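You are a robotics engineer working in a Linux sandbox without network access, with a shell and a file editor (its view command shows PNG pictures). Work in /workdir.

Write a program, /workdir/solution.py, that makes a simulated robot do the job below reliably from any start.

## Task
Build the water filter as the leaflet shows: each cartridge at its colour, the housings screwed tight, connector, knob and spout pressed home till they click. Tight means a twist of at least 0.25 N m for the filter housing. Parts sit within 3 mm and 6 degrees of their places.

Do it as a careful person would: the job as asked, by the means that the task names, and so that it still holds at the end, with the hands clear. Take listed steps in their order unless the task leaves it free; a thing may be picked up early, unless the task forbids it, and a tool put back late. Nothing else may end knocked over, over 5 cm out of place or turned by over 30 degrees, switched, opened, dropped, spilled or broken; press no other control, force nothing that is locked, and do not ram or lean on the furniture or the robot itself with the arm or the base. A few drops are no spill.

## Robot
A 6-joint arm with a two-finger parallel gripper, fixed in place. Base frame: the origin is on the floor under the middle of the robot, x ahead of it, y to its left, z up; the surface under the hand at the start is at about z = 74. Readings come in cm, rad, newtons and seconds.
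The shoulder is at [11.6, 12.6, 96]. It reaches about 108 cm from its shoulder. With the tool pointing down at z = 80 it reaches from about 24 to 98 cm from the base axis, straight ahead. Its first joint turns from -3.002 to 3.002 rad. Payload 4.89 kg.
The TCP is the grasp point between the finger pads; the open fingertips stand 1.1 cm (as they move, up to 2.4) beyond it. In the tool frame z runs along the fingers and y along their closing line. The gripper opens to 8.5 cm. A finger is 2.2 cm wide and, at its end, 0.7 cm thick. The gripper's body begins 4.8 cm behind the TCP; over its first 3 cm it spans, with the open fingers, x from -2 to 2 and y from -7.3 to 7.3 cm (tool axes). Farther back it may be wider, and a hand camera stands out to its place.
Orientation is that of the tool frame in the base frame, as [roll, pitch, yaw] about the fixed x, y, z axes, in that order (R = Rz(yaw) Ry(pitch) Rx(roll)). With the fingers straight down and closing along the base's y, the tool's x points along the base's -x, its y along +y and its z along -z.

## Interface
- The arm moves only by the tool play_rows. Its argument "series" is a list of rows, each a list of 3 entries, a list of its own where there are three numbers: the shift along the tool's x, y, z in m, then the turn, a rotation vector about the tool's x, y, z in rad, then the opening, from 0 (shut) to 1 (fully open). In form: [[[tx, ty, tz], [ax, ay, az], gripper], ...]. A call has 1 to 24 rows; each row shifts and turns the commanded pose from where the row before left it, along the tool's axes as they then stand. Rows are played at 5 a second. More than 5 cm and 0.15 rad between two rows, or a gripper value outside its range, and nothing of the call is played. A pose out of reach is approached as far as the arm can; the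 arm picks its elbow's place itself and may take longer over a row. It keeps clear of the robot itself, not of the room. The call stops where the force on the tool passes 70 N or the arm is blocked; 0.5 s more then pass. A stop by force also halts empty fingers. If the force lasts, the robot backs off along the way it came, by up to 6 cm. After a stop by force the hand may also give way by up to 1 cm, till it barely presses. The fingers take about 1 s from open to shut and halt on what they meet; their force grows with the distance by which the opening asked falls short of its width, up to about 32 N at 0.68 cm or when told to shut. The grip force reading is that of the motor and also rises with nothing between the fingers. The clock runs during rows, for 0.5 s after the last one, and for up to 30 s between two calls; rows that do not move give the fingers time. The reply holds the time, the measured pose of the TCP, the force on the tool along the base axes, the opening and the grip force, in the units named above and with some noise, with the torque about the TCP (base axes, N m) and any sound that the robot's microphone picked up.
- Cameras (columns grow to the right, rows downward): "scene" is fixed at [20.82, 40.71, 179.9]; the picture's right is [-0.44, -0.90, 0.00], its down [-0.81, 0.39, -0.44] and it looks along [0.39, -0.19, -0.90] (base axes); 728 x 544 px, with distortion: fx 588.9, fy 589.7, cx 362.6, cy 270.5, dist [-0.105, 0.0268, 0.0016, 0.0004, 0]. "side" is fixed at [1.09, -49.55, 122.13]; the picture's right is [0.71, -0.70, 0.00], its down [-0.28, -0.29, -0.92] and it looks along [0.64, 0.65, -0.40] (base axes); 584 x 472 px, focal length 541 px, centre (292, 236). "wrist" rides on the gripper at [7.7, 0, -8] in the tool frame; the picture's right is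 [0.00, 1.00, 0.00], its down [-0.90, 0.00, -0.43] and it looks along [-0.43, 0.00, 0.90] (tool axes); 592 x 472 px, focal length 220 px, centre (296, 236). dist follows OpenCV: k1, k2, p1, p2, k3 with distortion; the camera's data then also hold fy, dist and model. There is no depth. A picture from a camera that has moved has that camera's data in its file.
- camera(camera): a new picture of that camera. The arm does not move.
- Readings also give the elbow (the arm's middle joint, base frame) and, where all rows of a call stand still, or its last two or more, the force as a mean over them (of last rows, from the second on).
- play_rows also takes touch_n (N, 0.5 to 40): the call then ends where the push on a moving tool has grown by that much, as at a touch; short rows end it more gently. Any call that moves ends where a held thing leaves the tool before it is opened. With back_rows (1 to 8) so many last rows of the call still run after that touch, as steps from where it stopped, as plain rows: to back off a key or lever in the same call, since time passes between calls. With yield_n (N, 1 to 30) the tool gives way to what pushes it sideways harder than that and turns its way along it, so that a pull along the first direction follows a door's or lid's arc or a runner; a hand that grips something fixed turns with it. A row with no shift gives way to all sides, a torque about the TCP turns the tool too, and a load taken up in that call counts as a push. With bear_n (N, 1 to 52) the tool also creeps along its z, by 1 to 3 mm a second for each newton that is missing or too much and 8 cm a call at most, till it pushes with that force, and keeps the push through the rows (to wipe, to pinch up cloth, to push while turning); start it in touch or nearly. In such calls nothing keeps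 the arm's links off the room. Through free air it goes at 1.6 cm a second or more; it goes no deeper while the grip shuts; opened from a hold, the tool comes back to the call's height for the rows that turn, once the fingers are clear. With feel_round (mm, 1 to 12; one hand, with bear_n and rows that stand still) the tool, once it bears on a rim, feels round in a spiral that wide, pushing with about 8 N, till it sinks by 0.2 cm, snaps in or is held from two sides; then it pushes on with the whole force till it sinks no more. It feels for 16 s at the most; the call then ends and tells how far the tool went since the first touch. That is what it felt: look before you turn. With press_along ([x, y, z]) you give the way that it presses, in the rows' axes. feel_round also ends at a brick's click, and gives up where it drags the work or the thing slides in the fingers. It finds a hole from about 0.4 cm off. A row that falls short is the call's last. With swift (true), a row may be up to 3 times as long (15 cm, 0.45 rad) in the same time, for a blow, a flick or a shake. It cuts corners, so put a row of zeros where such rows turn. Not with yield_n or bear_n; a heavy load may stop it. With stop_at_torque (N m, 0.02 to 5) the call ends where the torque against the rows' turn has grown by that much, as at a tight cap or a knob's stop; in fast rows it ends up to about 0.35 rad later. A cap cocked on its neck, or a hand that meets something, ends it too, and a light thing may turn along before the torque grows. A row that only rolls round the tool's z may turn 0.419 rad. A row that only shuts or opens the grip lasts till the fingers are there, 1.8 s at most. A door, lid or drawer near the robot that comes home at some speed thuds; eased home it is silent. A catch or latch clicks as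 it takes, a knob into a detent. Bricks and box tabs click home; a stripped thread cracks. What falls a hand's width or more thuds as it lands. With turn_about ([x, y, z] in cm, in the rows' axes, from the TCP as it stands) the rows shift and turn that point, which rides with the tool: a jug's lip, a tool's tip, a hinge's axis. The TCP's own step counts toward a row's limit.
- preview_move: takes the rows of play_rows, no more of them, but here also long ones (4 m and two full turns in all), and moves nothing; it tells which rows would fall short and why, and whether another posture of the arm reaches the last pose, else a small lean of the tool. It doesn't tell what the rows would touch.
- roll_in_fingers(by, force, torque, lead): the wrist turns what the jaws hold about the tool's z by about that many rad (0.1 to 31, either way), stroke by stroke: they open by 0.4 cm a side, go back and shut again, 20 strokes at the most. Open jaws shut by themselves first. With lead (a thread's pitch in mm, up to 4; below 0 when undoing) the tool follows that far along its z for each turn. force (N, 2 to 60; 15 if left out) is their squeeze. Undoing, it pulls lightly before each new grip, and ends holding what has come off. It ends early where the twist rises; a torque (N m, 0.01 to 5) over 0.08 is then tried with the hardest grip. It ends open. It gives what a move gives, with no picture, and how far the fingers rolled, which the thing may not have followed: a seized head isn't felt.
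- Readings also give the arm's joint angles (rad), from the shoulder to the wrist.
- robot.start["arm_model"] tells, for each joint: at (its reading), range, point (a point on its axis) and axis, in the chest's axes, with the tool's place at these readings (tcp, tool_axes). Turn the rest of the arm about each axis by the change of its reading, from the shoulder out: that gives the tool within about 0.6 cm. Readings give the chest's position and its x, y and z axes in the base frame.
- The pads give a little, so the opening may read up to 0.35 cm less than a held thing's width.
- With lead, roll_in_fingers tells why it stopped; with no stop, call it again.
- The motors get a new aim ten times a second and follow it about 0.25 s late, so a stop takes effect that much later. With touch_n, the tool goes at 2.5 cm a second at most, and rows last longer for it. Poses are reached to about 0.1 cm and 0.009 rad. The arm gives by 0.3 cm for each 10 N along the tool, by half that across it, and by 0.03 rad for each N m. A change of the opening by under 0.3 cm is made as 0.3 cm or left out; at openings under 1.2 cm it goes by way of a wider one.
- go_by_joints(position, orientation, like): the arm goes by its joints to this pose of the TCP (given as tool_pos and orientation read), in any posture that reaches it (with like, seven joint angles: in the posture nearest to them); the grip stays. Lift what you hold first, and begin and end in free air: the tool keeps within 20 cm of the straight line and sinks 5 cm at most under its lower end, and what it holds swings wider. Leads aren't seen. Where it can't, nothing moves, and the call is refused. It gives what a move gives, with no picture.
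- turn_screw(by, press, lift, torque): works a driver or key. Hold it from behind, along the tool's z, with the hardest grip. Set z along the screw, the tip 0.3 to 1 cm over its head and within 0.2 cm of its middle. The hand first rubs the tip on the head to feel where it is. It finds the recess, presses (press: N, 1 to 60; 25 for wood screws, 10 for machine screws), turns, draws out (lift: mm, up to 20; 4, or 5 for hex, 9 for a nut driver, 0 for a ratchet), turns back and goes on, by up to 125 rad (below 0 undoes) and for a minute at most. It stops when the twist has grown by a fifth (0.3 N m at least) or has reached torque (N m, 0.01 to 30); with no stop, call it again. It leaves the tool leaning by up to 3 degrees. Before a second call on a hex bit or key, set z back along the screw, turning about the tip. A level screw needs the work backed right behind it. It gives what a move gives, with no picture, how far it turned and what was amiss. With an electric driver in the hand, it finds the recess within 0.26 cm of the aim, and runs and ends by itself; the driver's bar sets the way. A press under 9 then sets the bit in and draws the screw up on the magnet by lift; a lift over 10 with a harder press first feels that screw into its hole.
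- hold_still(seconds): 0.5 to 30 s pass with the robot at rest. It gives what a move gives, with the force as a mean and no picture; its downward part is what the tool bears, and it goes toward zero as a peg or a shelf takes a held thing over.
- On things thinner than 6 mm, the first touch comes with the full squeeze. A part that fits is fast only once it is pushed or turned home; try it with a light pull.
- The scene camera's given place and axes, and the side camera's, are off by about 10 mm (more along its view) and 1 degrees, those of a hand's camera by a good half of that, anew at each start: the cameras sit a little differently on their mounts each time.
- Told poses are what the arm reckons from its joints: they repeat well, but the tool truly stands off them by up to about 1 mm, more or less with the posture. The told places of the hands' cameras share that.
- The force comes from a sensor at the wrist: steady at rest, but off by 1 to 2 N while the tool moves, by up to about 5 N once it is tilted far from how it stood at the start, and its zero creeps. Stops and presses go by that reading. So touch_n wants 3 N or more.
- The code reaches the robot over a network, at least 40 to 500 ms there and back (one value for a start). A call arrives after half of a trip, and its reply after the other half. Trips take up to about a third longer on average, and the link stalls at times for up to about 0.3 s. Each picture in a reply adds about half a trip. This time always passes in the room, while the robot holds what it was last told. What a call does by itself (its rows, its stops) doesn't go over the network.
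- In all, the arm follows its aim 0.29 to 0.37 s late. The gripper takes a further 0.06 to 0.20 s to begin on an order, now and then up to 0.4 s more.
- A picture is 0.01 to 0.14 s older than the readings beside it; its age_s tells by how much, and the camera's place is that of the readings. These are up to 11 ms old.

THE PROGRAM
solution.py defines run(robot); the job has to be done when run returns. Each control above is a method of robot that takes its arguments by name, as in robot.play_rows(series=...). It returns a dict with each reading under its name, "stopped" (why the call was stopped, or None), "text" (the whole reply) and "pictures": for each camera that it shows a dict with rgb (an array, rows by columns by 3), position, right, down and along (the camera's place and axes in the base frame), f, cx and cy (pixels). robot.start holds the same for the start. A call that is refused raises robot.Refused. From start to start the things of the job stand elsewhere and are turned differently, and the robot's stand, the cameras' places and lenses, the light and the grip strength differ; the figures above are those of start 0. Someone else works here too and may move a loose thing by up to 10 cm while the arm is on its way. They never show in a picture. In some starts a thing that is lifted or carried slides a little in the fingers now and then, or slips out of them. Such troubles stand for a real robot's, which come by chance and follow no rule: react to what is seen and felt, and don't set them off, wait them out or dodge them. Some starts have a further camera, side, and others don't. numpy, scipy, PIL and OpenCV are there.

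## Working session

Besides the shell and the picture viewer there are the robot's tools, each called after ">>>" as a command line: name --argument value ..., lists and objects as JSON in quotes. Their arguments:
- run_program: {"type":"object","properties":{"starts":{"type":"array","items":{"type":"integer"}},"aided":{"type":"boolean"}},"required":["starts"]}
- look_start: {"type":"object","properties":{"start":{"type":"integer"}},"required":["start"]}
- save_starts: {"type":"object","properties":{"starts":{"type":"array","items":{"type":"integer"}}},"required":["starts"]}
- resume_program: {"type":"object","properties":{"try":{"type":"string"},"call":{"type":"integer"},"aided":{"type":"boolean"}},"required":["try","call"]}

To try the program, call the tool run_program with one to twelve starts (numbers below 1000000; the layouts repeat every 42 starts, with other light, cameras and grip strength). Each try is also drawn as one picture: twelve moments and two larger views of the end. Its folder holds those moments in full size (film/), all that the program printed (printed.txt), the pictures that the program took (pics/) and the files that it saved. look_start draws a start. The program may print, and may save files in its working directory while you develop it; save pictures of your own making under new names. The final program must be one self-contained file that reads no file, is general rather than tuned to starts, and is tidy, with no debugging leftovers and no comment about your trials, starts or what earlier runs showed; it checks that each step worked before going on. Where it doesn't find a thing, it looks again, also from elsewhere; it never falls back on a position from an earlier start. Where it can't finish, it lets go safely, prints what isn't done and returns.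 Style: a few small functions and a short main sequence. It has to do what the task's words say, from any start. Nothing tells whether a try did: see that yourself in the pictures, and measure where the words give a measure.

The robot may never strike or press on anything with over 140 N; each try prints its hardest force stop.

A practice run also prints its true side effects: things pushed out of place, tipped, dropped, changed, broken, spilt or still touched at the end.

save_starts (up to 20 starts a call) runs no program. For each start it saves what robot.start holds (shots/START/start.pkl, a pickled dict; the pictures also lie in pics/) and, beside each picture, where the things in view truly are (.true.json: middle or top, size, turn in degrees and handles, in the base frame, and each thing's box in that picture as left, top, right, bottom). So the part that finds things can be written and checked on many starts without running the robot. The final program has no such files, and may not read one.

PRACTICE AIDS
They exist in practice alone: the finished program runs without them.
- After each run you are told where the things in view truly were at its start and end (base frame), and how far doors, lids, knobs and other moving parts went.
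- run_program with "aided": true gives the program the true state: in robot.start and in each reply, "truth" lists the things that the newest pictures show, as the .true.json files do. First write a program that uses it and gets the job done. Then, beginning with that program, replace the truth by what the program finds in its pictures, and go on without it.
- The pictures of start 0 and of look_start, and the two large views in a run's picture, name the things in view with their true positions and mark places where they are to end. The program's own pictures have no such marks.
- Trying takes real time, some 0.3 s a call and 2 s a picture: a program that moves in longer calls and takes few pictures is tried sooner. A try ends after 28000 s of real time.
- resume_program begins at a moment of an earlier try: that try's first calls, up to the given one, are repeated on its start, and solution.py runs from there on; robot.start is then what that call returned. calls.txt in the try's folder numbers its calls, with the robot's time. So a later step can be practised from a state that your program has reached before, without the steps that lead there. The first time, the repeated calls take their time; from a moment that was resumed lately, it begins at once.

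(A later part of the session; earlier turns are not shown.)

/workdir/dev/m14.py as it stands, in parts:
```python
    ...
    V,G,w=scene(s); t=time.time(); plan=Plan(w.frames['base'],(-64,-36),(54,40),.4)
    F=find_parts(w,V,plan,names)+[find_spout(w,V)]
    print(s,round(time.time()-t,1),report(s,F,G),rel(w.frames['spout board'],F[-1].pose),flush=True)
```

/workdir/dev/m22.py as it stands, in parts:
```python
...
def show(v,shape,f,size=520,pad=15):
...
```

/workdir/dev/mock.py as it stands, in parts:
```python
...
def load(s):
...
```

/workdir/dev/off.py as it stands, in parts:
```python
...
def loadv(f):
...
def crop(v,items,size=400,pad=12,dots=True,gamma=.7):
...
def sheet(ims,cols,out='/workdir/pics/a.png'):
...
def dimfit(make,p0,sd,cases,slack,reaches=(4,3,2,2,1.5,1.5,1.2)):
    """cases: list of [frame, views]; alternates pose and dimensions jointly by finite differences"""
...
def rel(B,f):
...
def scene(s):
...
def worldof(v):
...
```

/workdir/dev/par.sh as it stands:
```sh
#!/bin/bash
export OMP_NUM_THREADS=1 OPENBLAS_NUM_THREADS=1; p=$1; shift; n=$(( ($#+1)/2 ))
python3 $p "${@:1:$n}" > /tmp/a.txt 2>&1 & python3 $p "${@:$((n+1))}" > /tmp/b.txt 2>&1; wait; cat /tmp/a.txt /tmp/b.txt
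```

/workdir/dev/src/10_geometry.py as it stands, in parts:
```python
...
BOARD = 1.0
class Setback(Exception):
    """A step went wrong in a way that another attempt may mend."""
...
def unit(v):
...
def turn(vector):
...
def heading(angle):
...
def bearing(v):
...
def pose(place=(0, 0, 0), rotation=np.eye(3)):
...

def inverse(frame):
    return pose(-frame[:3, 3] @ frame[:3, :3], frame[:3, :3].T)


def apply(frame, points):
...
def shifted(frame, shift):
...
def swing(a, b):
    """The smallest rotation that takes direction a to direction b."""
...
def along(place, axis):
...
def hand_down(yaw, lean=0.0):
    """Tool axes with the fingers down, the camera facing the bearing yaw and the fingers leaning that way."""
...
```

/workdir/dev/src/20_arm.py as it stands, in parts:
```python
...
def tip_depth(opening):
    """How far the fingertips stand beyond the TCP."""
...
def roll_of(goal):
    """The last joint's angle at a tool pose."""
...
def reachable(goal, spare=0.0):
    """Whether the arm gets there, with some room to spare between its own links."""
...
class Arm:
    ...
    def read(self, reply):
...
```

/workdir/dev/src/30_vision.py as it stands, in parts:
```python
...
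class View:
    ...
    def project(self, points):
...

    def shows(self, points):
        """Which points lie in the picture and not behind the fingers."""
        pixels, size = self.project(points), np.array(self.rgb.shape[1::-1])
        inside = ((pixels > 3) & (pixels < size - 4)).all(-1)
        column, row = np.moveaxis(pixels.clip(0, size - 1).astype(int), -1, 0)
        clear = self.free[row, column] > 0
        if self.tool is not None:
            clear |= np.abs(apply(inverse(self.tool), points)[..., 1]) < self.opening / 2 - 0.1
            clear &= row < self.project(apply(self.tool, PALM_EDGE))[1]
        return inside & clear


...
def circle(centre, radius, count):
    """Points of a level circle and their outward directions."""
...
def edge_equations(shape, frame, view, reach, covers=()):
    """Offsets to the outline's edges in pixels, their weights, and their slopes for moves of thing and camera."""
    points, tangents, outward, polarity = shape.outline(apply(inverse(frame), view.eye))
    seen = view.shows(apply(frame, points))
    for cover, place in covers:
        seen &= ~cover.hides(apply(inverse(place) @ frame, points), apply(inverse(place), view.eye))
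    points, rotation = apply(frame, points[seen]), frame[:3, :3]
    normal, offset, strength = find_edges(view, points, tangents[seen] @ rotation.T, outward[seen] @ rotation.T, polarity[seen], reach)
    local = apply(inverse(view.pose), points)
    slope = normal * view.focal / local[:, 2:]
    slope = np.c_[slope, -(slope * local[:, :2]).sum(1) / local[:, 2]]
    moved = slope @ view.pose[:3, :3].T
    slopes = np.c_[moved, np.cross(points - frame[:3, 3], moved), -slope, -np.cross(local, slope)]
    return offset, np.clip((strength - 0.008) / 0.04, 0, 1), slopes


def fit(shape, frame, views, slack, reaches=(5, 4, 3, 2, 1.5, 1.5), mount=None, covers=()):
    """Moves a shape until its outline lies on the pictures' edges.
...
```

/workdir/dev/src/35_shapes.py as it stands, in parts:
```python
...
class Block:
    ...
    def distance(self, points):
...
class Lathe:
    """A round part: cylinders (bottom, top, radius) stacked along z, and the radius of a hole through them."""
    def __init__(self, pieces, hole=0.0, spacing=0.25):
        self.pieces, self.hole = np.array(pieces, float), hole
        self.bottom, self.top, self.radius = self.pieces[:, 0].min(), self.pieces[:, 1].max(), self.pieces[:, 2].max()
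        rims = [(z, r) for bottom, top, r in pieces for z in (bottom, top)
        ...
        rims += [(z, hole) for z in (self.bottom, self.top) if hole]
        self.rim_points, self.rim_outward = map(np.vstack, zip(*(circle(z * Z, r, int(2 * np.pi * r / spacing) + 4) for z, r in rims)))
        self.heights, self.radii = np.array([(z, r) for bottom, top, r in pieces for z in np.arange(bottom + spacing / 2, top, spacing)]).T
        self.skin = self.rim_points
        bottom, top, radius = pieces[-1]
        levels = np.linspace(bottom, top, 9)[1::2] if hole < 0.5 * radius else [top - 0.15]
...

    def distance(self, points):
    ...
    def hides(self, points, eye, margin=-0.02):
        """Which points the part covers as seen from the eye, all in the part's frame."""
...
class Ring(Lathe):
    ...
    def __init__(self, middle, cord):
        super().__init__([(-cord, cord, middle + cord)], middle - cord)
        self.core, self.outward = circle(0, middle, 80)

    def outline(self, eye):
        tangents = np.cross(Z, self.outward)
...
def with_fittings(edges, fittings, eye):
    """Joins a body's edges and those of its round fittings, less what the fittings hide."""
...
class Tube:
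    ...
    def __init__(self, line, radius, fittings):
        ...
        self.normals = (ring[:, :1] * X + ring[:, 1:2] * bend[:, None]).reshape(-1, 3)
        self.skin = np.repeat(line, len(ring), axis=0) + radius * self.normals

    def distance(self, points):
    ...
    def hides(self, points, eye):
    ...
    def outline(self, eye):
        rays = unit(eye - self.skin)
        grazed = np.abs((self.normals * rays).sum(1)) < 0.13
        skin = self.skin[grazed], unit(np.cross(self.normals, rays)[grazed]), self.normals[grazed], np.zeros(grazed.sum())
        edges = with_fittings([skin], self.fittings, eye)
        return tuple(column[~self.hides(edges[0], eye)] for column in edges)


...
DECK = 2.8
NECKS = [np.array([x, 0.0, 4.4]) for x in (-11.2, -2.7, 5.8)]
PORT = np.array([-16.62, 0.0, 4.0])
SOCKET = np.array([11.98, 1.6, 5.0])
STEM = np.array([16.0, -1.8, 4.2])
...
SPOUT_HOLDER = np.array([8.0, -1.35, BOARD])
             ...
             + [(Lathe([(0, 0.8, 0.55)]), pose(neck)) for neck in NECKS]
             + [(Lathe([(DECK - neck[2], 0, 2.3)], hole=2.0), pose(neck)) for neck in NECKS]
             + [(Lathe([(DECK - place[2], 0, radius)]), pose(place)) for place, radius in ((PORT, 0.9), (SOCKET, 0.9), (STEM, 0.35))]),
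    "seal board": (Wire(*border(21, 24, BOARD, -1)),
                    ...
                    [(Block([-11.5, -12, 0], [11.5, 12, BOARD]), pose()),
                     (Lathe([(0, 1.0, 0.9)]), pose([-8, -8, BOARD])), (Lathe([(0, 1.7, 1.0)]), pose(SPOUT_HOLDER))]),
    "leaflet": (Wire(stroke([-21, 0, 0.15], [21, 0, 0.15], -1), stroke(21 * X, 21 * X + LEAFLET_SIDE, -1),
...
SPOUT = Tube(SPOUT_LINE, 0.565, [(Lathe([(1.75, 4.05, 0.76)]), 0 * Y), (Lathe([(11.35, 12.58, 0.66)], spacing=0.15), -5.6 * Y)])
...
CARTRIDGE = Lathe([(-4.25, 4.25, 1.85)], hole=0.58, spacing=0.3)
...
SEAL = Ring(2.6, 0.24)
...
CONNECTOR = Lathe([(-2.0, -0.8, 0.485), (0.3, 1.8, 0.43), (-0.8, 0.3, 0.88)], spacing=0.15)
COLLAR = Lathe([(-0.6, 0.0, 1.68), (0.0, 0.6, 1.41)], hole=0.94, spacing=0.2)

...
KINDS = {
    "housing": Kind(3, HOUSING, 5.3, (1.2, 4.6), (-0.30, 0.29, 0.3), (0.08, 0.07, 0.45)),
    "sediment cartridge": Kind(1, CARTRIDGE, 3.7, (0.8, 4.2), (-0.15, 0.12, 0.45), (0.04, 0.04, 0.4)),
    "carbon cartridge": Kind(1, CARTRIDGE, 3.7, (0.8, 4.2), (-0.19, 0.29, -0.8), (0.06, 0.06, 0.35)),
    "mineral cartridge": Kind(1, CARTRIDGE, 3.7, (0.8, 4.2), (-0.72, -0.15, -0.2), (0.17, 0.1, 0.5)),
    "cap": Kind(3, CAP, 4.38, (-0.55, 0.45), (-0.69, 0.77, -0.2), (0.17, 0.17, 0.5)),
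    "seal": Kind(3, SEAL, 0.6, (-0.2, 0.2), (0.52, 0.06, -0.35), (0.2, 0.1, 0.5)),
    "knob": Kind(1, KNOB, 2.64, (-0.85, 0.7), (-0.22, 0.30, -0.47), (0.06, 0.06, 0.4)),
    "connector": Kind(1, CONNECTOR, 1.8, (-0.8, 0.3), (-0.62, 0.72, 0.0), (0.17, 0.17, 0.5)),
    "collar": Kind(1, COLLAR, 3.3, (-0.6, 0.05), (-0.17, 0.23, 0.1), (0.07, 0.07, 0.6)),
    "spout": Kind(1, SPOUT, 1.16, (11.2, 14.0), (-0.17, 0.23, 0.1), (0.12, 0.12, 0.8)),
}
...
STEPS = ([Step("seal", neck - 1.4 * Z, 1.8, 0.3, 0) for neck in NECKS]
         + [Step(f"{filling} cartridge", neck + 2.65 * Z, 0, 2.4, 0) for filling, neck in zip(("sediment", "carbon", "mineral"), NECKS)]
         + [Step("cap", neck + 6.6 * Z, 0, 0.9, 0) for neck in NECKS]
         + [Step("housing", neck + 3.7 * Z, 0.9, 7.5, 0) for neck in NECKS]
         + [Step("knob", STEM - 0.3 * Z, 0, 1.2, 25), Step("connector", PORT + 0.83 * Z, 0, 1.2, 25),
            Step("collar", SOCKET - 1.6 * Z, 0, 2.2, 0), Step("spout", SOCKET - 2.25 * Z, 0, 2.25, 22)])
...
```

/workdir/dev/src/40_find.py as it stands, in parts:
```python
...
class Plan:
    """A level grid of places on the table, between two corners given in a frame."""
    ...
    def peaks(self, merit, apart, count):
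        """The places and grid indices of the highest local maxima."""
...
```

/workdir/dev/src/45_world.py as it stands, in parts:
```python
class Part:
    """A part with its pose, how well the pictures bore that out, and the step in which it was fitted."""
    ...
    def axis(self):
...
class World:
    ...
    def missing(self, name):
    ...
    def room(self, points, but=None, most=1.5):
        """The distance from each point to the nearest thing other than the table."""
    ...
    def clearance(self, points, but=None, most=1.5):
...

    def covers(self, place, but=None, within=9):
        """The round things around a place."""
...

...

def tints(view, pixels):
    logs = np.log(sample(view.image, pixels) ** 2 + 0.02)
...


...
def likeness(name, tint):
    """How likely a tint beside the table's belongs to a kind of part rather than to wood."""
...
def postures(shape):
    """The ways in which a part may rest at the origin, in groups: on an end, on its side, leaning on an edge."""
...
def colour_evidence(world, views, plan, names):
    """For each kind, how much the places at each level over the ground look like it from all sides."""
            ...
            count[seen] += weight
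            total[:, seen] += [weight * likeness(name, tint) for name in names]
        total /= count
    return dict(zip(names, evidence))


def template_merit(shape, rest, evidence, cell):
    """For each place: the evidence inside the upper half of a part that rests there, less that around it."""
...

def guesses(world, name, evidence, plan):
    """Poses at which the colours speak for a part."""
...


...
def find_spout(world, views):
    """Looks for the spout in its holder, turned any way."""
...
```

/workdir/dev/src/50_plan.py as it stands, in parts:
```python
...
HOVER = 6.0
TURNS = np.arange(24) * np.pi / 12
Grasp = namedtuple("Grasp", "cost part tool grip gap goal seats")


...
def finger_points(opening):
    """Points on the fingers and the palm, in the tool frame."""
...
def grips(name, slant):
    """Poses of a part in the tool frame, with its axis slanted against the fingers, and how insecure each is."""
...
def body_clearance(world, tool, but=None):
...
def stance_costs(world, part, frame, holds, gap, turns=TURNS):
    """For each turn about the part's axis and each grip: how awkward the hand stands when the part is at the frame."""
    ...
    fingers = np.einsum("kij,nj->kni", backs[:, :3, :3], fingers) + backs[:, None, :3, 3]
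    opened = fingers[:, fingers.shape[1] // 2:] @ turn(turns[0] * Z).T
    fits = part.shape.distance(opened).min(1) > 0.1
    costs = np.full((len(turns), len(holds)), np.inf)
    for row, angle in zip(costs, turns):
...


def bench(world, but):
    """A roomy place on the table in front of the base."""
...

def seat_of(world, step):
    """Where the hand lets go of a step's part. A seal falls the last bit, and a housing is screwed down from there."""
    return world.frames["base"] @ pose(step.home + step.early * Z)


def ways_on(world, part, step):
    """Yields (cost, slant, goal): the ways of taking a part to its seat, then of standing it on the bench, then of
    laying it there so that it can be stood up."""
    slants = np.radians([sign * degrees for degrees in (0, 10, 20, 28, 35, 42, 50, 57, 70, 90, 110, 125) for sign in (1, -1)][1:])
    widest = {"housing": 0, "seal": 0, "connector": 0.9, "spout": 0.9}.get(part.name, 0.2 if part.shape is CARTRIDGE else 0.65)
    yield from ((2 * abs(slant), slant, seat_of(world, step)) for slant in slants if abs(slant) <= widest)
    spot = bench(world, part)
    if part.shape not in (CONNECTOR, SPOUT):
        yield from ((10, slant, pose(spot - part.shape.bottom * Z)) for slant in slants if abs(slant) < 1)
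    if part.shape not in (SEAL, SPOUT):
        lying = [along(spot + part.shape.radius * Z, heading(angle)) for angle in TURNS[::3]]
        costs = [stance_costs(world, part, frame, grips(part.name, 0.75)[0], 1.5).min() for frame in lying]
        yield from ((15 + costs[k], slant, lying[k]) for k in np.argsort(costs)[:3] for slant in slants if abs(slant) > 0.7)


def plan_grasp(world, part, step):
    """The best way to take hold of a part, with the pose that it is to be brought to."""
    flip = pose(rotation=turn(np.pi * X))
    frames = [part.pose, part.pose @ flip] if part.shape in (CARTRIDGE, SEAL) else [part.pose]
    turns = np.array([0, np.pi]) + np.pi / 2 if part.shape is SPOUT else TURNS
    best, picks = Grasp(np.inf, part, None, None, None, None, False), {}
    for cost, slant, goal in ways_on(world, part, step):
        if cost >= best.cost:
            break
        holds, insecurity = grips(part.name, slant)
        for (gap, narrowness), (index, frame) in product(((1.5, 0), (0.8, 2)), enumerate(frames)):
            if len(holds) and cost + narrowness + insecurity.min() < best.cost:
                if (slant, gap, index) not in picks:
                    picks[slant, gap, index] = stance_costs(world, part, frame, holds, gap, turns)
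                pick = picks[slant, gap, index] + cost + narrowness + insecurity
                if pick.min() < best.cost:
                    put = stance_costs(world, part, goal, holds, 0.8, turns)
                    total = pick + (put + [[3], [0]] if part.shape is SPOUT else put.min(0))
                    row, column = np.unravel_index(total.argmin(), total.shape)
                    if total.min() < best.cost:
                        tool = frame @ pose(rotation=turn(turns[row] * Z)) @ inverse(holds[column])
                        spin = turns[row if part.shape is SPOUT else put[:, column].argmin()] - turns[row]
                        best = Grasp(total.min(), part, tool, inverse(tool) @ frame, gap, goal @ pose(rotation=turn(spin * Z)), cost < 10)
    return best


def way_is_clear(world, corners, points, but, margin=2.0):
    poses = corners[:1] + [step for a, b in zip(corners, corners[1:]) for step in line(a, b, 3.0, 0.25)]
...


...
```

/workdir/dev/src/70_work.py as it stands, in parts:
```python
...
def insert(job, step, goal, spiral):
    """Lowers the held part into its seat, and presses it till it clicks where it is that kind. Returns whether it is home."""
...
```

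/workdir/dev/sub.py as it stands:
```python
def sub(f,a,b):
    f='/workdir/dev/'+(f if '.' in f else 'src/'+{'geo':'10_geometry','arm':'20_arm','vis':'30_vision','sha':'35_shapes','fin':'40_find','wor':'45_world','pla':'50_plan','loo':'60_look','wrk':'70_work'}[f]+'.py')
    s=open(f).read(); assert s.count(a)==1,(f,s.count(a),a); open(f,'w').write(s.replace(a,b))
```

```bash
cd /workdir/dev; python3 - <<'E'
from sub import sub
sub('sha','(-0.30, 0.29, 0.3), (0.08','(-0.30, 0.31, 0.4), (0.08')
sub('sha','(-0.15, 0.12, 0.45), (0.04, 0.04, 0.4)','(-0.18, 0.15, 0.75), (0.04, 0.045, 0.35)')
sub('sha','(-0.19, 0.29, -0.8), (0.06, 0.06, 0.35)','(-0.21, 0.32, -0.5), (0.06, 0.06, 0.35)')
sub('sha','(-0.72, -0.15, -0.2)','(-0.73, -0.11, 0.05)')
sub('sha','(-0.69, 0.77, -0.2)','(-0.69, 0.78, -0.05)')
sub('sha','(0.52, 0.06, -0.35)','(0.58, 0.1, -0.15)')
sub('sha','(-0.22, 0.30, -0.47), (0.06, 0.06, 0.4)','(-0.23, 0.31, -0.55), (0.06, 0.06, 0.5)')
sub('sha','(-0.62, 0.72, 0.0), (0.17, 0.17, 0.5)','(-0.6, 0.73, -0.25), (0.17, 0.17, 0.6)')
sub('sha','(-0.17, 0.23, 0.1), (0.07, 0.07, 0.6)','(-0.16, 0.21, -0.05), (0.07, 0.07, 0.6)')
sub('sha','(-0.17, 0.23, 0.1), (0.12, 0.12, 0.8)','(-0.15, 0.16, 0.2), (0.1, 0.12, 0.7)')
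sub('sha','''        self.skin = self.rim_points
''','')
sub('sha','''        self.heights, self.radii =''','''        self.skin = np.vstack([circle(z * Z, r, 16)[0] for bottom, top, r in pieces for z in np.linspace(bottom, top, int(top - bottom) + 2)])
        self.heights, self.radii =''')
sub('sha','''        self.core, self.outward = circle(0, middle, 80)
''','''        self.core, self.outward = circle(0, middle, 80)
        self.skin = np.vstack([circle(z * Z, middle + r, 20)[0] for r, z in ((cord, 0), (-cord, 0), (0, cord), (0, -cord))])
''')
sub('sha','''        self.skin = np.repeat(line, len(ring), axis=0) + radius * self.normals
''','''        self.wall = np.repeat(line, len(ring), axis=0) + radius * self.normals
        self.skin = np.vstack([self.wall.reshape(len(line), -1, 3)[::4, ::6].reshape(-1, 3), circle(0, radius, 4)[0]]
                              + [shape.skin[::2] + place for shape, place in fittings])
''')
sub('sha','''        rays = unit(eye - self.skin)
        grazed = np.abs((self.normals * rays).sum(1)) < 0.13
        skin = self.skin[grazed], unit(np.cross(self.normals, rays)[grazed]), self.normals[grazed], np.zeros(grazed.sum())
        edges = with_fittings([skin], self.fittings, eye)''','''        rays = unit(eye - self.wall)
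        grazed = np.abs((self.normals * rays).sum(1)) < 0.13
        sides = self.wall[grazed], unit(np.cross(self.normals, rays)[grazed]), self.normals[grazed], np.zeros(grazed.sum())
        edges = with_fittings([sides], self.fittings, eye)''')
sub('sha','(Lathe([(0, 1.0, 0.9)]), pose([-8, -8, BOARD])), (Lathe([(0, 1.7, 1.0)]), pose(SPOUT_HOLDER))','(Lathe([(0, 1.0, 0.9)], hole=0.5), pose([-8, -8, BOARD])), (Lathe([(0, 1.7, 1.0)], hole=0.6), pose(SPOUT_HOLDER))')
sub('sha','''             + [(Lathe([(DECK - neck[2], 0, 2.3)], hole=2.0), pose(neck)) for neck in NECKS]
             + [(Lathe([(DECK - place[2], 0, radius)]), pose(place)) for place, radius in ((PORT, 0.9), (SOCKET, 0.9), (STEM, 0.35))]),''',
'''             + [(Lathe([(DECK - place[2], 0, radius)], hole), pose(place))
                for place, radius, hole in [(neck, 2.3, 2.0) for neck in NECKS] + [(PORT, 0.9, 0.5), (SOCKET, 0.9, 0.6), (STEM, 0.35, 0)]]),''')

s=open('src/45_world.py').read()
a=s.index('def guesses(')
s=s[:a]+'''def colour_guesses(world, name, evidence, plan):
    """Poses at which the colours speak for a part."""
    kind, found = KINDS[name], []
    ground = plan.points + world.ground(plan.points)[..., None] * Z
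    vacant = world.room(ground + 1.5 * Z) > 0
    for rests in postures(kind.shape):
        merit = np.array([template_merit(kind.shape, rest, evidence, plan.cell) for rest in rests])
        for _, (row, column) in plan.peaks(merit.max(0) * vacant - 0.08, 1.5, world.missing(name) + 2):
            for rest in [rests[k] for k in np.argsort(-merit[:, row, column])[:2]]:
                frame = pose(ground[row, column], plan.frame[:3, :3]) @ rest
                found += [frame, frame @ FLIP][:2 if len(kind.shape.pieces) > 1 else 1]
    return found


def holder_guesses(world):
    """Poses of the spout in its holder or loose in its socket, turned any way."""
    holders = [world.frames[name] @ pose(place) for name, place in (("spout board", SPOUT_HOLDER), ("base", STEPS[-1].home)) if name in world.frames]
    return [holder @ pose(rotation=turn(yaw * Z) @ turn(0.06 * X)) for holder in holders for yaw in np.arange(0, 2 * np.pi, 0.2)]


def cocked_seal_guesses(world, neck):
    return [world.frames["base"] @ pose(neck - 0.45 * Z, turn(0.27 * heading(angle))) for angle in np.arange(8) * np.pi / 4]


def edge_maps(view):
    """For eight directions: how near each pixel is to an edge that runs across that direction."""
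    down, right = np.gradient(cv2.GaussianBlur(view.image, (0, 0), 0.7), axis=(0, 1))
    size = np.sqrt((right ** 2 + down ** 2).sum(2))
    shares = [((right * np.cos(angle) + down * np.sin(angle)) ** 2).sum(2) / (size ** 2 + 1e-9) for angle in np.arange(8) * np.pi / 8]
    strengths = [np.float32(share ** 3 * size / (size + 0.015)) for share in shares]
    return np.array([cv2.GaussianBlur(cv2.dilate(strength, np.ones((3, 3))), (0, 0), 1.0) * view.free for strength in strengths])


def outline_merit(shape, rotation, places, view, edges):
    """How well a shape's outline meets a picture's edges at each of many places."""
    middle = places[len(places) // 2]
    outline = shape.outline((view.eye - middle) @ rotation)
    points, tangents = (column[::len(column) // 40 + 1] @ rotation.T for column in outline[:2])
    ways = view.project(middle + points + 0.01 * tangents) - view.project(middle + points)
    facing = np.round(np.arctan2(ways[:, 0], -ways[:, 1]) * 8 / np.pi).astype(int) % 8
    pixels = (view.project(places[:, None] + points) + 0.5).clip(0, np.array(edges.shape[:0:-1]) - 1).astype(int)
    return edges[facing, pixels[..., 1], pixels[..., 0]].mean(1)


def attitudes(shape):
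    """The ways in which a fallen part may have come to lie."""
    if shape is SPOUT:
        return [turn(yaw * Z) @ turn(side * np.pi / 2 * Y) for yaw in np.arange(0, 2 * np.pi, 0.07) for side in (1, -1)]
    rises = np.linspace(1, -1 if len(shape.pieces) > 1 else 0, min(int(30 * (shape.top ** 2 + shape.radius ** 2)), 240))
    return [swing(Z, np.sqrt(1 - rise ** 2) * heading(2.4 * k) + rise * Z) for k, rise in enumerate(rises)]


def edge_guesses(world, shape, views, place, span):
    """Lets a shape rest in every attitude all round a place. Returns the poses at which its outline best meets edges."""
    frame = pose([*place[:2], world.frames["base"][2, 3]])
    plan, wide = Plan(frame, (-span, -span), (span, span), 0.4), Plan(frame, (-span - 14, -span - 14), (span + 14, span + 14), 0.2)
    tops = np.max([(world.room(wide.points + level * Z) < 0) * (level + 0.1) for level in np.arange(0.1, 13, 0.2)], axis=0)
    spots, middle, maps = plan.points.reshape(-1, 3), shape.core.mean(0), [edge_maps(view) for view in views]
    rotations, origins, merits = attitudes(shape), [], []
    for rotation in rotations:
        skin = (shape.skin - middle) @ rotation.T
        cells = ((spots[:, None, :2] + skin[:, :2] - wide.points[0, 0, :2]) / wide.cell + 0.5).astype(int)
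        places = spots + np.outer((tops[cells[..., 1], cells[..., 0]] - skin[:, 2]).max(1), Z) - rotation @ middle
        merits.append(sum(outline_merit(shape, rotation, places, view, edges) for view, edges in zip(views, maps)).reshape(plan.shape))
        origins.append(places.reshape(*plan.shape, 3))
    merits = np.array(merits)
    return [pose(origins[k][row, column], rotations[k]) for _, (row, column) in plan.peaks(merits.max(0), 0.8, 20)
            for k in np.argsort(-merits[:, row, column])[:3]]


def near_views(views, place, count=5):
    seen = [view for view in views if view.shows(place[None])[0]]
    return sorted(seen, key=lambda view: np.linalg.norm(view.eye - place))[:count]


def colour_match(name, frame, views, covers=()):
    points = apply(frame, KINDS[name].shape.core)
    seen = [likeness(name, tints(view, view.project(points[view.shows(points, covers)])) - view.table) for view in views]
    return np.concatenate(seen).mean() if sum(map(len, seen)) else 0.0


def examine(name, guess, views, covers=(), slack=(0.7, 0.7, 0.4, 0.2, 0.2, 0.2), reaches=(6, 5, 4, 3, 2, 1.5)):
    """Fits a part near a guess, and scores it by edges and colours."""
    views = near_views(views, apply(guess, KINDS[name].shape.core.mean(0)))
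    if not views:
        return Part(name, guess)
    frame, match, _ = fit(KINDS[name].shape, guess, views, slack, reaches, covers=covers)
    return Part(name, frame, match * np.sqrt(colour_match(name, frame, views, covers)))


def appraise(world, name, guess, views, but=None, **options):
    """Examines a part among its neighbours. Its score falls where it would sink into things or float."""
    part = examine(name, guess, views, world.covers(guess[:3, 3], but), **options)
    gap = world.clearance(apply(part.pose, part.shape.skin), but).min()
    part.score *= np.clip(1.3 + gap, 0.3, 1) * np.clip(1.5 - gap, 0.7, 1)
    return part


def best_of(parts):
    return max(parts, key=lambda part: part.score)


def polish(world, part, views, but=None):
    """The best of several fits that begin around a part's pose. A part that stands on level ground is set straight."""
    dice, name = np.random.default_rng(0), part.name
    part = appraise(world, name, part.pose, views, but)
    for trial in range(10 if isinstance(part.shape, Lathe) else 0):
        guess = pose(part.place + dice.normal(0, 0.3, 3), turn(dice.normal(0, 0.15, 3)) @ part.pose[:3, :3])
        part = best_of([part, appraise(world, name, guess @ FLIP if trial % 3 == 0 and len(part.shape.pieces) > 1 else guess, views, but)])
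    if isinstance(part.shape, Lathe) and abs(part.axis[2]) > 0.8:
        heights = world.ground(circle(part.place, part.shape.radius - 0.2, 16)[0])
        ground, up = world.frames["base"][2, 3] + heights.max(), np.sign(part.axis[2]) * Z
        if abs(part.place[2] + part.shape.bottom - ground) < 0.4 and np.mean(heights == heights.max()) > 0.5:
            level = along([*part.place[:2], ground - part.shape.bottom], up)
            straight = appraise(world, name, level, views, but, slack=(0.3, 0.3, 0.05, 0.002, 0.002, 0.002), reaches=(3, 2, 1.5))
            part = straight if straight.score > 0.88 * part.score else part
    return part


def best_fits(world, name, guesses, views):
    """The best distinct fits for a kind of part, one more than are missing."""
    ranked = sorted((appraise(world, name, guess, views) for guess in guesses), key=lambda part: -part.score)
    distinct = [part for k, part in enumerate(ranked) if all(np.linalg.norm(part.place - other.place) > 1.5 for other in ranked[:k])]
    return [polish(world, part, views) for part in distinct if part.score > 0.2 and world.vacant(part)][:world.missing(name) + 1]


def find_parts(world, views, plan, least, fallen=None):
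    """Adds to the world the missing parts that the pictures show on a plan. Around a place, they may lie anyhow."""
    names = [name for name in KINDS if world.missing(name)]
    evidence = colour_evidence(world, views, plan, names)
    for name in names:
        shape = KINDS[name].shape
        guesses = holder_guesses(world) if shape is SPOUT else colour_guesses(world, name, evidence[name], plan)
        found = best_fits(world, name, guesses + [seat_of(world, step) for step in STEPS if step.name == name], views)
        if fallen is not None and all(part.score < 0.65 for part in found):
            found += best_fits(world, name, edge_guesses(world, shape, views, fallen, 12), views)
        for part in sorted(found, key=lambda option: -option.score):
            if part.score > least and world.missing(name) and world.vacant(part):
                world.parts.append(part)
'''
open('src/45_world.py','w').write(s)
sub('wor','''    return [polish(world, part, views) for part in distinct if part.score > 0.2 and world.vacant(part)][:world.missing(name) + 1]''',
'''    likely = [part for part in distinct if part.score > 0.2 and world.vacant(part)]
    return [polish(world, part, views) for part in likely[:world.missing(name) + 1]]''')
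sub('wor','''    def covers(self''','''    def vacant(self, part):
        """Whether no known part stands where a newly seen one would."""
        return all(np.linalg.norm(part.place - other.place) > 1.2 for other in self.parts)

    def covers(self''')
sub('wor','''            total[:, seen] += [weight * likeness(name, tint) for name in names]
''','''            for layer, name in zip(total, names):
                layer[seen] += weight * likeness(name, tint)
''')
sub('wor','''def tints(view''','''def seat_of(world, step):
    """Where the hand lets go of a step's part. A seal falls the last bit, and a housing is screwed down from there."""
    return world.frames["base"] @ pose(step.home + step.early * Z)


def tints(view''')
sub('pla','''def seat_of(world, step):
    """Where the hand lets go of a step's part. A seal falls the last bit, and a housing is screwed down from there."""
    return world.frames["base"] @ pose(step.home + step.early * Z)


''','')
sub('geo','''def inverse(frame):''','''FLIP = pose(rotation=np.diag([1.0, -1.0, -1.0]))


def inverse(frame):''')
sub('vis','''    def shows(self, points):
        """Which points lie in the picture and not behind the fingers."""''','''    def shows(self, points, covers=()):
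        """Which points lie in the picture, and neither behind the fingers nor behind one of the covers."""''')
sub('vis','''        return inside & clear
''','''        for shape, place in covers:
            clear &= ~shape.hides(apply(inverse(place), points), apply(inverse(place), self.eye))
        return inside & clear
''')
sub('vis','''    seen = view.shows(apply(frame, points))
    for cover, place in covers:
        seen &= ~cover.hides(apply(inverse(place) @ frame, points), apply(inverse(place), view.eye))
''','''    seen = view.shows(apply(frame, points), covers)
''')
sub('m14.py','F=find_parts(w,V,plan,names)+[find_spout(w,V)]','find_parts(w,V,plan,.35); F=w.parts')
sub('m14.py',",rel(w.frames['spout board'],F[-1].pose)","")
E
grep -n "def rundir" off.py; ls /tmp/w*.pkl | head -3; timeout 570 ./par.sh m14.py 126 127 128 129 130 131 132 133 134 135 136 137
```

```text
60:def rundir(s): return sorted(glob.glob(f'/workdir/runs/*_start{s}'))[-1]
/tmp/w126.pkl
/tmp/w127.pkl
/tmp/w128.pkl
126 38.6 colla e95.8 t59/0 s0.46
127 37.8 housi e0.1 t91/91 s0.53
128 36.9 
129 35.7 
130 39.1 
131 39.0 colla e0.4 t155/0 s0.54
132 36.5 
133 36.1 spout e0.1 t4/4 s0.48
134 37.6 
135 35.5 
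136 41.4 
137 38.4 
```

```bash
cd /workdir/dev; cat > m39.py <<'E'
from m31 import *
ims=[]
for s in (126,131):
    V,G,w=scene(s); c=[g for g in G if g[0]=='collar'][0][1]; plan=Plan(w.frames['base'],(-64,-36),(54,40),.4)
    ev=colour_evidence(w,V,plan,['collar']); gs=colour_guesses(w,'collar',ev['collar'],plan)
    print(s,c,apply(inverse(w.frames['base']),c),sorted({round(np.linalg.norm(g[:3,3]-c),1) for g in gs}))
    p=appraise(w,'collar',pose(c),V); q=examine('collar',pose(c),V); print(p.score,q.score,p.place-c,colour_match('collar',p.pose,near_views(V,c)))
    for g in gs:
        if np.linalg.norm(g[:3,3]-c)<2: p=appraise(w,'collar',g,V); print('   ',g[:3,3]-c,g[:3,2],round(p.score,2),p.place-c,p.axis)
    ims+=[crop(v,[(COLLAR,q.pose)],250,10) for v in near_views(V,c)[:4]]
sheet(ims,4)
E
timeout 200 python3 m39.py
```

```text
126 [ 46.837 -13.135  74.576] [ 32.092 -13.93    0.549] [np.float64(0.1), np.float64(0.7), np.float64(13.7), np.float64(13.8), np.float64(13.9), np.float64(20.6), np.float64(55.4), np.float64(66.9), np.float64(67.2)]
0.4218910802786208 0.5837049230255011 [ 0.309  0.011 -0.132] 0.8337121106693945
    [-0.081  0.083  0.051] [0.001 0.001 1.   ] 0.65 [ 0.209 -0.005 -0.044] [-0.142 -0.072  0.987]
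    [-0.081  0.083  0.051] [-0.001 -0.001 -1.   ] 0.55 [ 0.122  0.046 -0.11 ] [-0.064  0.15  -0.987]
    [-0.08   0.084  0.697] [-0.257 -0.326  0.91 ] 0.44 [0.257 0.139 0.394] [-0.264 -0.469  0.843]
    [-0.08   0.084  0.697] [ 0.257  0.326 -0.91 ] 0.37 [0.276 0.223 0.315] [ 0.196  0.514 -0.835]
    [-0.08   0.084  0.697] [-0.413 -0.047  0.91 ] 0.46 [0.255 0.044 0.074] [-0.333 -0.18   0.926]
    [-0.08   0.084  0.697] [ 0.413  0.047 -0.91 ] 0.48 [0.263 0.098 0.125] [ 0.245  0.259 -0.934]
131 [80.954 -7.242 74.653] [31.317 23.562  0.573] [np.float64(0.1), np.float64(15.0), np.float64(20.8), np.float64(21.3), np.float64(58.8), np.float64(63.9), np.float64(64.4)]
0.4071427902599395 0.4692762511748212 [-0.106  0.08   0.055] 0.5654276932571847
    [0.045 0.114 0.027] [0.001 0.001 1.   ] 0.48 [-0.104  0.076  0.052] [ 0.232 -0.105  0.967]
    [0.045 0.114 0.027] [-0.001 -0.001 -1.   ] 0.52 [-0.078  0.078  0.06 ] [-0.117  0.154 -0.981]
```

View /workdir/pics/a.png

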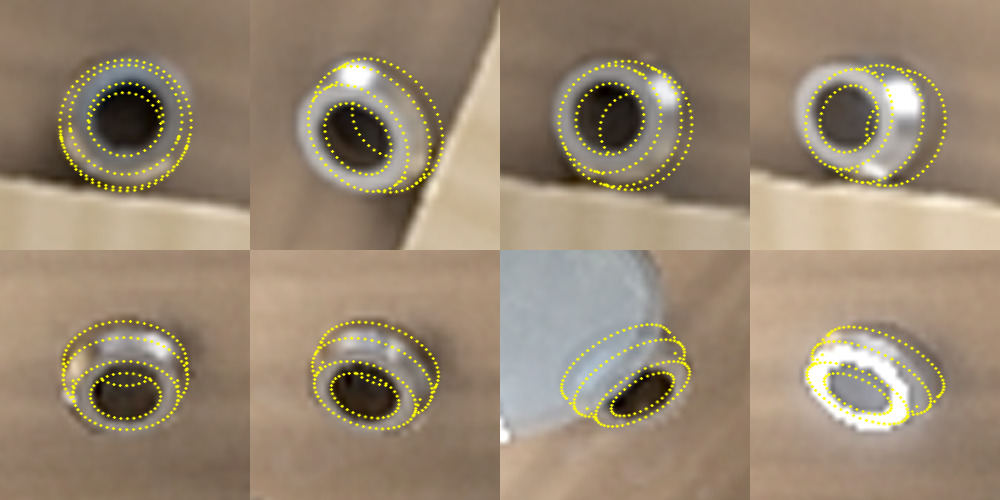

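```bash
cd /workdir/dev; cat > m40.py <<'E'
from m31 import *
def pairs(name,runs):
  for r in runs:
    F=sorted(glob.glob(f'/workdir/runs/{r}/v*.pkl'))
    for k,f in enumerate(F[:-1]):
        if f.endswith('_pick.pkl'):
            d=pickle.load(open(F[k+1],'rb'))
            if d['held'] and d['parts'][d['held'][0]][0]==name:
                V=[loadv(x) for x in F[k-2:k+1]]
                for v in V: w=worldof(v)
                yield r,V,w,w.parts[d['held'][0]]
if __name__=='__main__':
  C=[]; ims=[]
  for r,V,w,p in pairs('collar',[f'016_start{s}' for s in range(12)]):
    o=dict(slack=(.3,.3,.1,.02,.02,.02),reaches=(4,3,2,1.5))
    a=appraise(w,'collar',p.pose,V[:2],p,**o); b=appraise(w,'collar',p.pose@FLIP,V[:2],p,**o); c=polish(w,p,V[:2],p)
    print(r,round(p.axis[2],2),round(a.score,2),round(b.score,2),'polish',round(c.score,2),round(c.axis[2],2)); C.append([p.pose,V,[.2,.2,.03,.01,.01,.01]]); ims.append((V[0],C[-1]))
  mk=lambda p:Lathe([(-.6,p[0],p[1]),(p[0],p[2],p[3])],hole=p[4],spacing=.2)
  P=dimfit(mk,[0,1.68,.6,1.41,.94],[.1,.05,.05,.1,.05],C,None)
  sheet([show(v,mk(P),c[0],260,6) for v,c in ims[:12]],6)
E
timeout 300 python3 m40.py
```

```text
016_start1 0.85 0.75 0.4 polish 0.74 0.85
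016_start3 0.88 0.72 0.49 polish 0.73 0.88
016_start4 1.0 0.86 0.55 polish 0.87 1.0
016_start4 1.0 0.84 0.57 polish 0.77 1.0
016_start6 0.91 0.7 0.47 polish 0.71 0.91
016_start7 1.0 0.73 0.45 polish 0.66 1.0
016_start8 1.0 0.77 0.48 polish 0.77 1.0
016_start9 1.0 0.79 0.54 polish 0.8 1.0
016_start10 0.82 0.72 0.38 polish 0.73 0.82
016_start11 1.0 0.8 0.44 polish 0.78 1.0
dims [0.128 1.696 0.617 1.395 0.956] sd [0.021 0.004 0.014 0.004 0.005] match 0.8
```

View /workdir/pics/a.png

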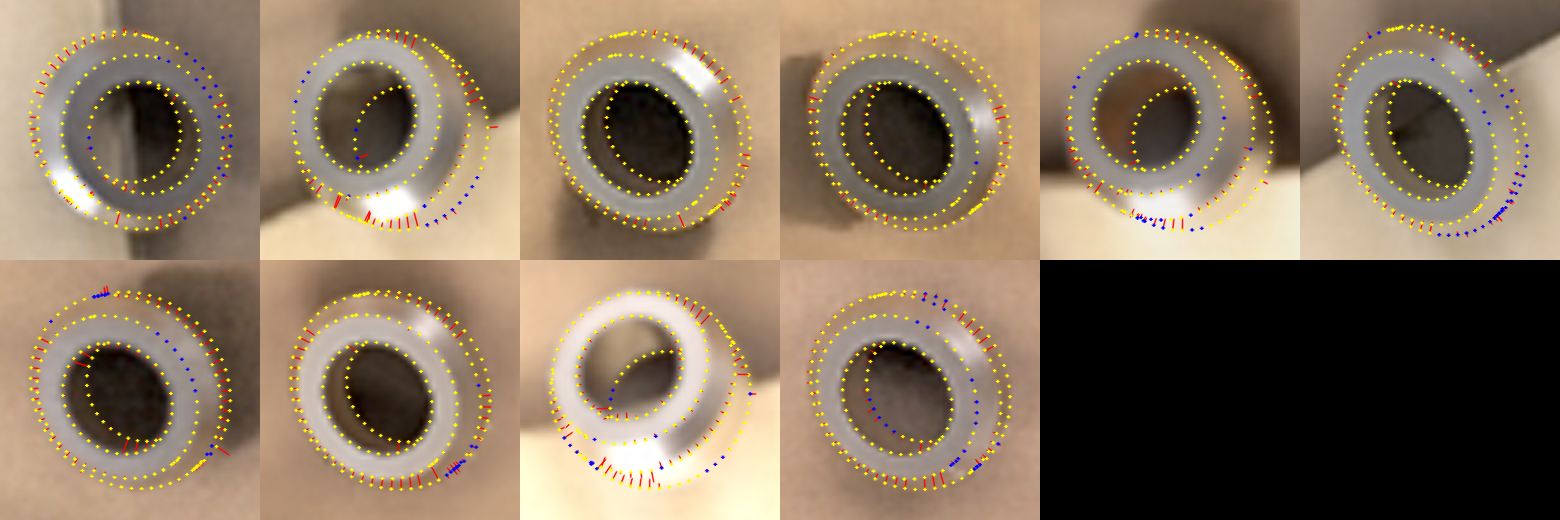

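```bash
cd /workdir/dev; python3 - <<'E'
from sub import sub
sub('sha','COLLAR = Lathe([(-0.6, 0.0, 1.68), (0.0, 0.6, 1.41)], hole=0.94, spacing=0.2)','COLLAR = Lathe([(-0.6, 0.1, 1.69), (0.1, 0.61, 1.4)], hole=0.95, spacing=0.2)')
sub('wor','''    dice, name = np.random.default_rng(0), part.name
    part = appraise(world, name, part.pose, views, but)
    for trial in range(10 if isinstance(part.shape, Lathe) else 0):
        guess = pose(part.place + dice.normal(0, 0.3, 3), turn(dice.normal(0, 0.15, 3)) @ part.pose[:3, :3])
        part = best_of([part, appraise(world, name, guess @ FLIP if trial % 3 == 0 and len(part.shape.pieces) > 1 else guess, views, but)])
    if isinstance(part.shape, Lathe) and abs(part.axis[2]) > 0.8:''','''    dice, name = np.random.default_rng(0), part.name
    part = appraise(world, name, part.pose, views, but)
    if part.shape is SPOUT:
        return part
    for trial in range(11):
        guess = pose(part.place + dice.normal(0, 0.3, 3), turn(dice.normal(0, 0.15, 3)) @ part.pose[:3, :3]) if trial else part.pose
        part = best_of([part, appraise(world, name, guess @ FLIP if trial % 3 == 0 and len(part.shape.pieces) > 1 else guess, views, but)])
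    if abs(part.axis[2]) > 0.8:''')
sub('wor','return [polish(world, part, views) for part in likely[:world.missing(name) + 1]]','return [best_of([part, polish(world, part, views)]) for part in likely[:world.missing(name) + 1]]')

# planning
sub('pla','''    opened = fingers[:, fingers.shape[1] // 2:] @ turn(turns[0] * Z).T
    fits = part.shape.distance(opened).min(1) > 0.1
''','''    shut, opened = (part.shape.distance(half @ turn(turns[0] * Z).T).min(1) for half in np.split(fingers, 2, axis=1))
    fits = (opened > 0.1) & ((shut > -0.12) | (part.shape is not SPOUT))
''')
s=open('src/50_plan.py').read()
a=s.index('def ways_on'); b=s.index('def way_is_clear')
s=s[:a]+'''def ways_on(world, part, step):
    """Yields (cost, slant, goal): the ways of taking a part to its seat, then of standing it on the bench, then of
    laying it there so that it can be stood up. The spout may be turned in its holder instead."""
    slants = np.radians([sign * degrees for degrees in (0, 10, 20, 28, 35, 42, 50, 57, 70, 90, 110, 125) for sign in (1, -1)][1:])
    widest = {"housing": 0, "seal": 0, "connector": 0.9, "spout": 0.9}.get(part.name, 0.2 if part.shape is CARTRIDGE else 0.65)
    yield from ((2 * abs(slant), slant, seat_of(world, step)) for slant in slants if abs(slant) <= widest)
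    spot = bench(world, part)
    if part.shape is SPOUT and part.axis[2] > 0.95:
        turned = [part.pose @ pose(rotation=turn(angle * Z)) for angle in (1.2, -1.2)]
        costs = [stance_costs(world, part, frame, grips("spout", 0)[0], 1.5, [FROM_BEHIND]).min() for frame in turned]
        yield 10 + min(costs), 0, turned[np.argmin(costs)]
    if part.shape not in (CONNECTOR, SPOUT):
        yield from ((10, slant, pose(spot - part.shape.bottom * Z)) for slant in slants if abs(slant) < 1)
    if part.shape not in (SEAL, SPOUT):
        lying = [along(spot + part.shape.radius * Z, heading(angle)) for angle in TURNS[::3]]
        costs = [stance_costs(world, part, frame, grips(part.name, 0.75)[0], 1.5).min() for frame in lying]
        yield from ((15 + costs[k], slant, lying[k]) for k in np.argsort(costs)[:3] for slant in slants if abs(slant) > 0.7)


def plan_grasp(world, part, step):
    """The best way to take hold of a part, with the pose that it is to be brought to. The spout keeps its turn in the
    hand, and goes to its seat with the camera behind it if that can be, since its arc hides the socket."""
    frames = [part.pose, part.pose @ FLIP] if part.shape in (CARTRIDGE, SEAL) else [part.pose]
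    turns = TURNS if part.shape is not SPOUT else np.array([0, np.pi]) + FROM_BEHIND * (part.axis[2] > 0.95)
    best, picks = Grasp(np.inf, part, None, None, None, None, False), {}
    for cost, slant, goal in ways_on(world, part, step):
        if cost >= best.cost:
            break
        holds, insecurity = grips(part.name, slant)
        for (gap, narrowness), (index, frame) in product(((1.5, 0), (0.8, 2)), enumerate(frames)):
            if len(holds) and cost + narrowness + insecurity.min() < best.cost:
                if (slant, gap, index) not in picks:
                    picks[slant, gap, index] = stance_costs(world, part, frame, holds, gap, turns)
                pick = picks[slant, gap, index] + cost + narrowness + insecurity
                if pick.min() < best.cost:
                    put = stance_costs(world, part, goal, holds, 0.8, turns)
                    blind = 20 * (turns[:, None] == FROM_BEHIND + np.pi) * (cost < 10)
                    total = pick + (put + blind if part.shape is SPOUT else put.min(0))
                    row, column = np.unravel_index(total.argmin(), total.shape)
                    if total.min() < best.cost:
                        tool = frame @ pose(rotation=turn(turns[row] * Z)) @ inverse(holds[column])
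                        spin = turns[row if part.shape is SPOUT else put[:, column].argmin()] - turns[row]
                        best = Grasp(total.min(), part, tool, inverse(tool) @ frame, gap, goal @ pose(rotation=turn(spin * Z)), cost < 10)
    return best


def poking(world, tip, way):
    """A tool pose that puts the shut fingers' tip at a point, their back toward a direction, or None."""
    tools = [pose(tip + tip_depth(0) * Z, hand_down(bearing(way) + side)) for side in (np.pi / 2, -np.pi / 2)]
    usable = [tool for tool in tools if reachable(tool, 2) and body_clearance(world, tool) > 1]
    return min(usable, key=lambda tool: abs(roll_of(tool)), default=None)


def plan_nudge(world, part):
    """The ends of a level stroke of the shut fingers that pushes a part to where it has more room."""
    skin, options = apply(part.pose, part.shape.skin), []
    middle, low, high = skin.mean(0), skin[:, 2].min(), skin[:, 2].max()
    for way, share in product(map(heading, TURNS), (0.3, 0.5, 0.7, 0.85)):
        level = low + share * (high - low)
        behind = ((skin[skin[:, 2] > level - 0.3] - middle) @ way).min() - 1.0
        start = poking(world, np.array([*middle[:2], level]) + behind * way, way)
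        if start is not None and reachable(shifted(start, 3.5 * way), 2):
            fingers = apply(start, finger_points(0)) + np.array([0 * Z, 2 * Z, 4 * Z, 1.2 * way, 2.4 * way, 3.5 * way])[:, None]
            rooms = [world.room(skin + run * way + 0.2 * Z, part, 4).min() for run in (0, 1, 2, 3)]
            if world.clearance(fingers, part).min() > 0.15 and min(rooms) > min(rooms[0], 0) - 0.1:
                options.append((rooms[-1] - share, start, shifted(start, 3.5 * way)))
    if not options:
        raise Setback(f"the {part.name} lies where it can't be gripped")
    return max(options, key=lambda option: option[0])[1:]


'''+s[b:]
s=s.replace('''TURNS = np.arange(24) * np.pi / 12
''','''TURNS = np.arange(24) * np.pi / 12
FROM_BEHIND = np.pi / 2
''')
open('src/50_plan.py','w').write(s)
E
python3 - <<'E'
import sys; sys.path.insert(0,'/workdir/dev')
from off import *
for t in (np.pi/2,3*np.pi/2):
    tool=pose(rotation=turn(t*Z))@inverse(grips('spout',0)[0][0]); print(t,'camera dir in spout frame',tool[:3,0])
E
```

```text
1.5707963267948966 camera dir in spout frame [-0. -1.  0.]
4.71238898038469 camera dir in spout frame [0. 1. 0.]
```

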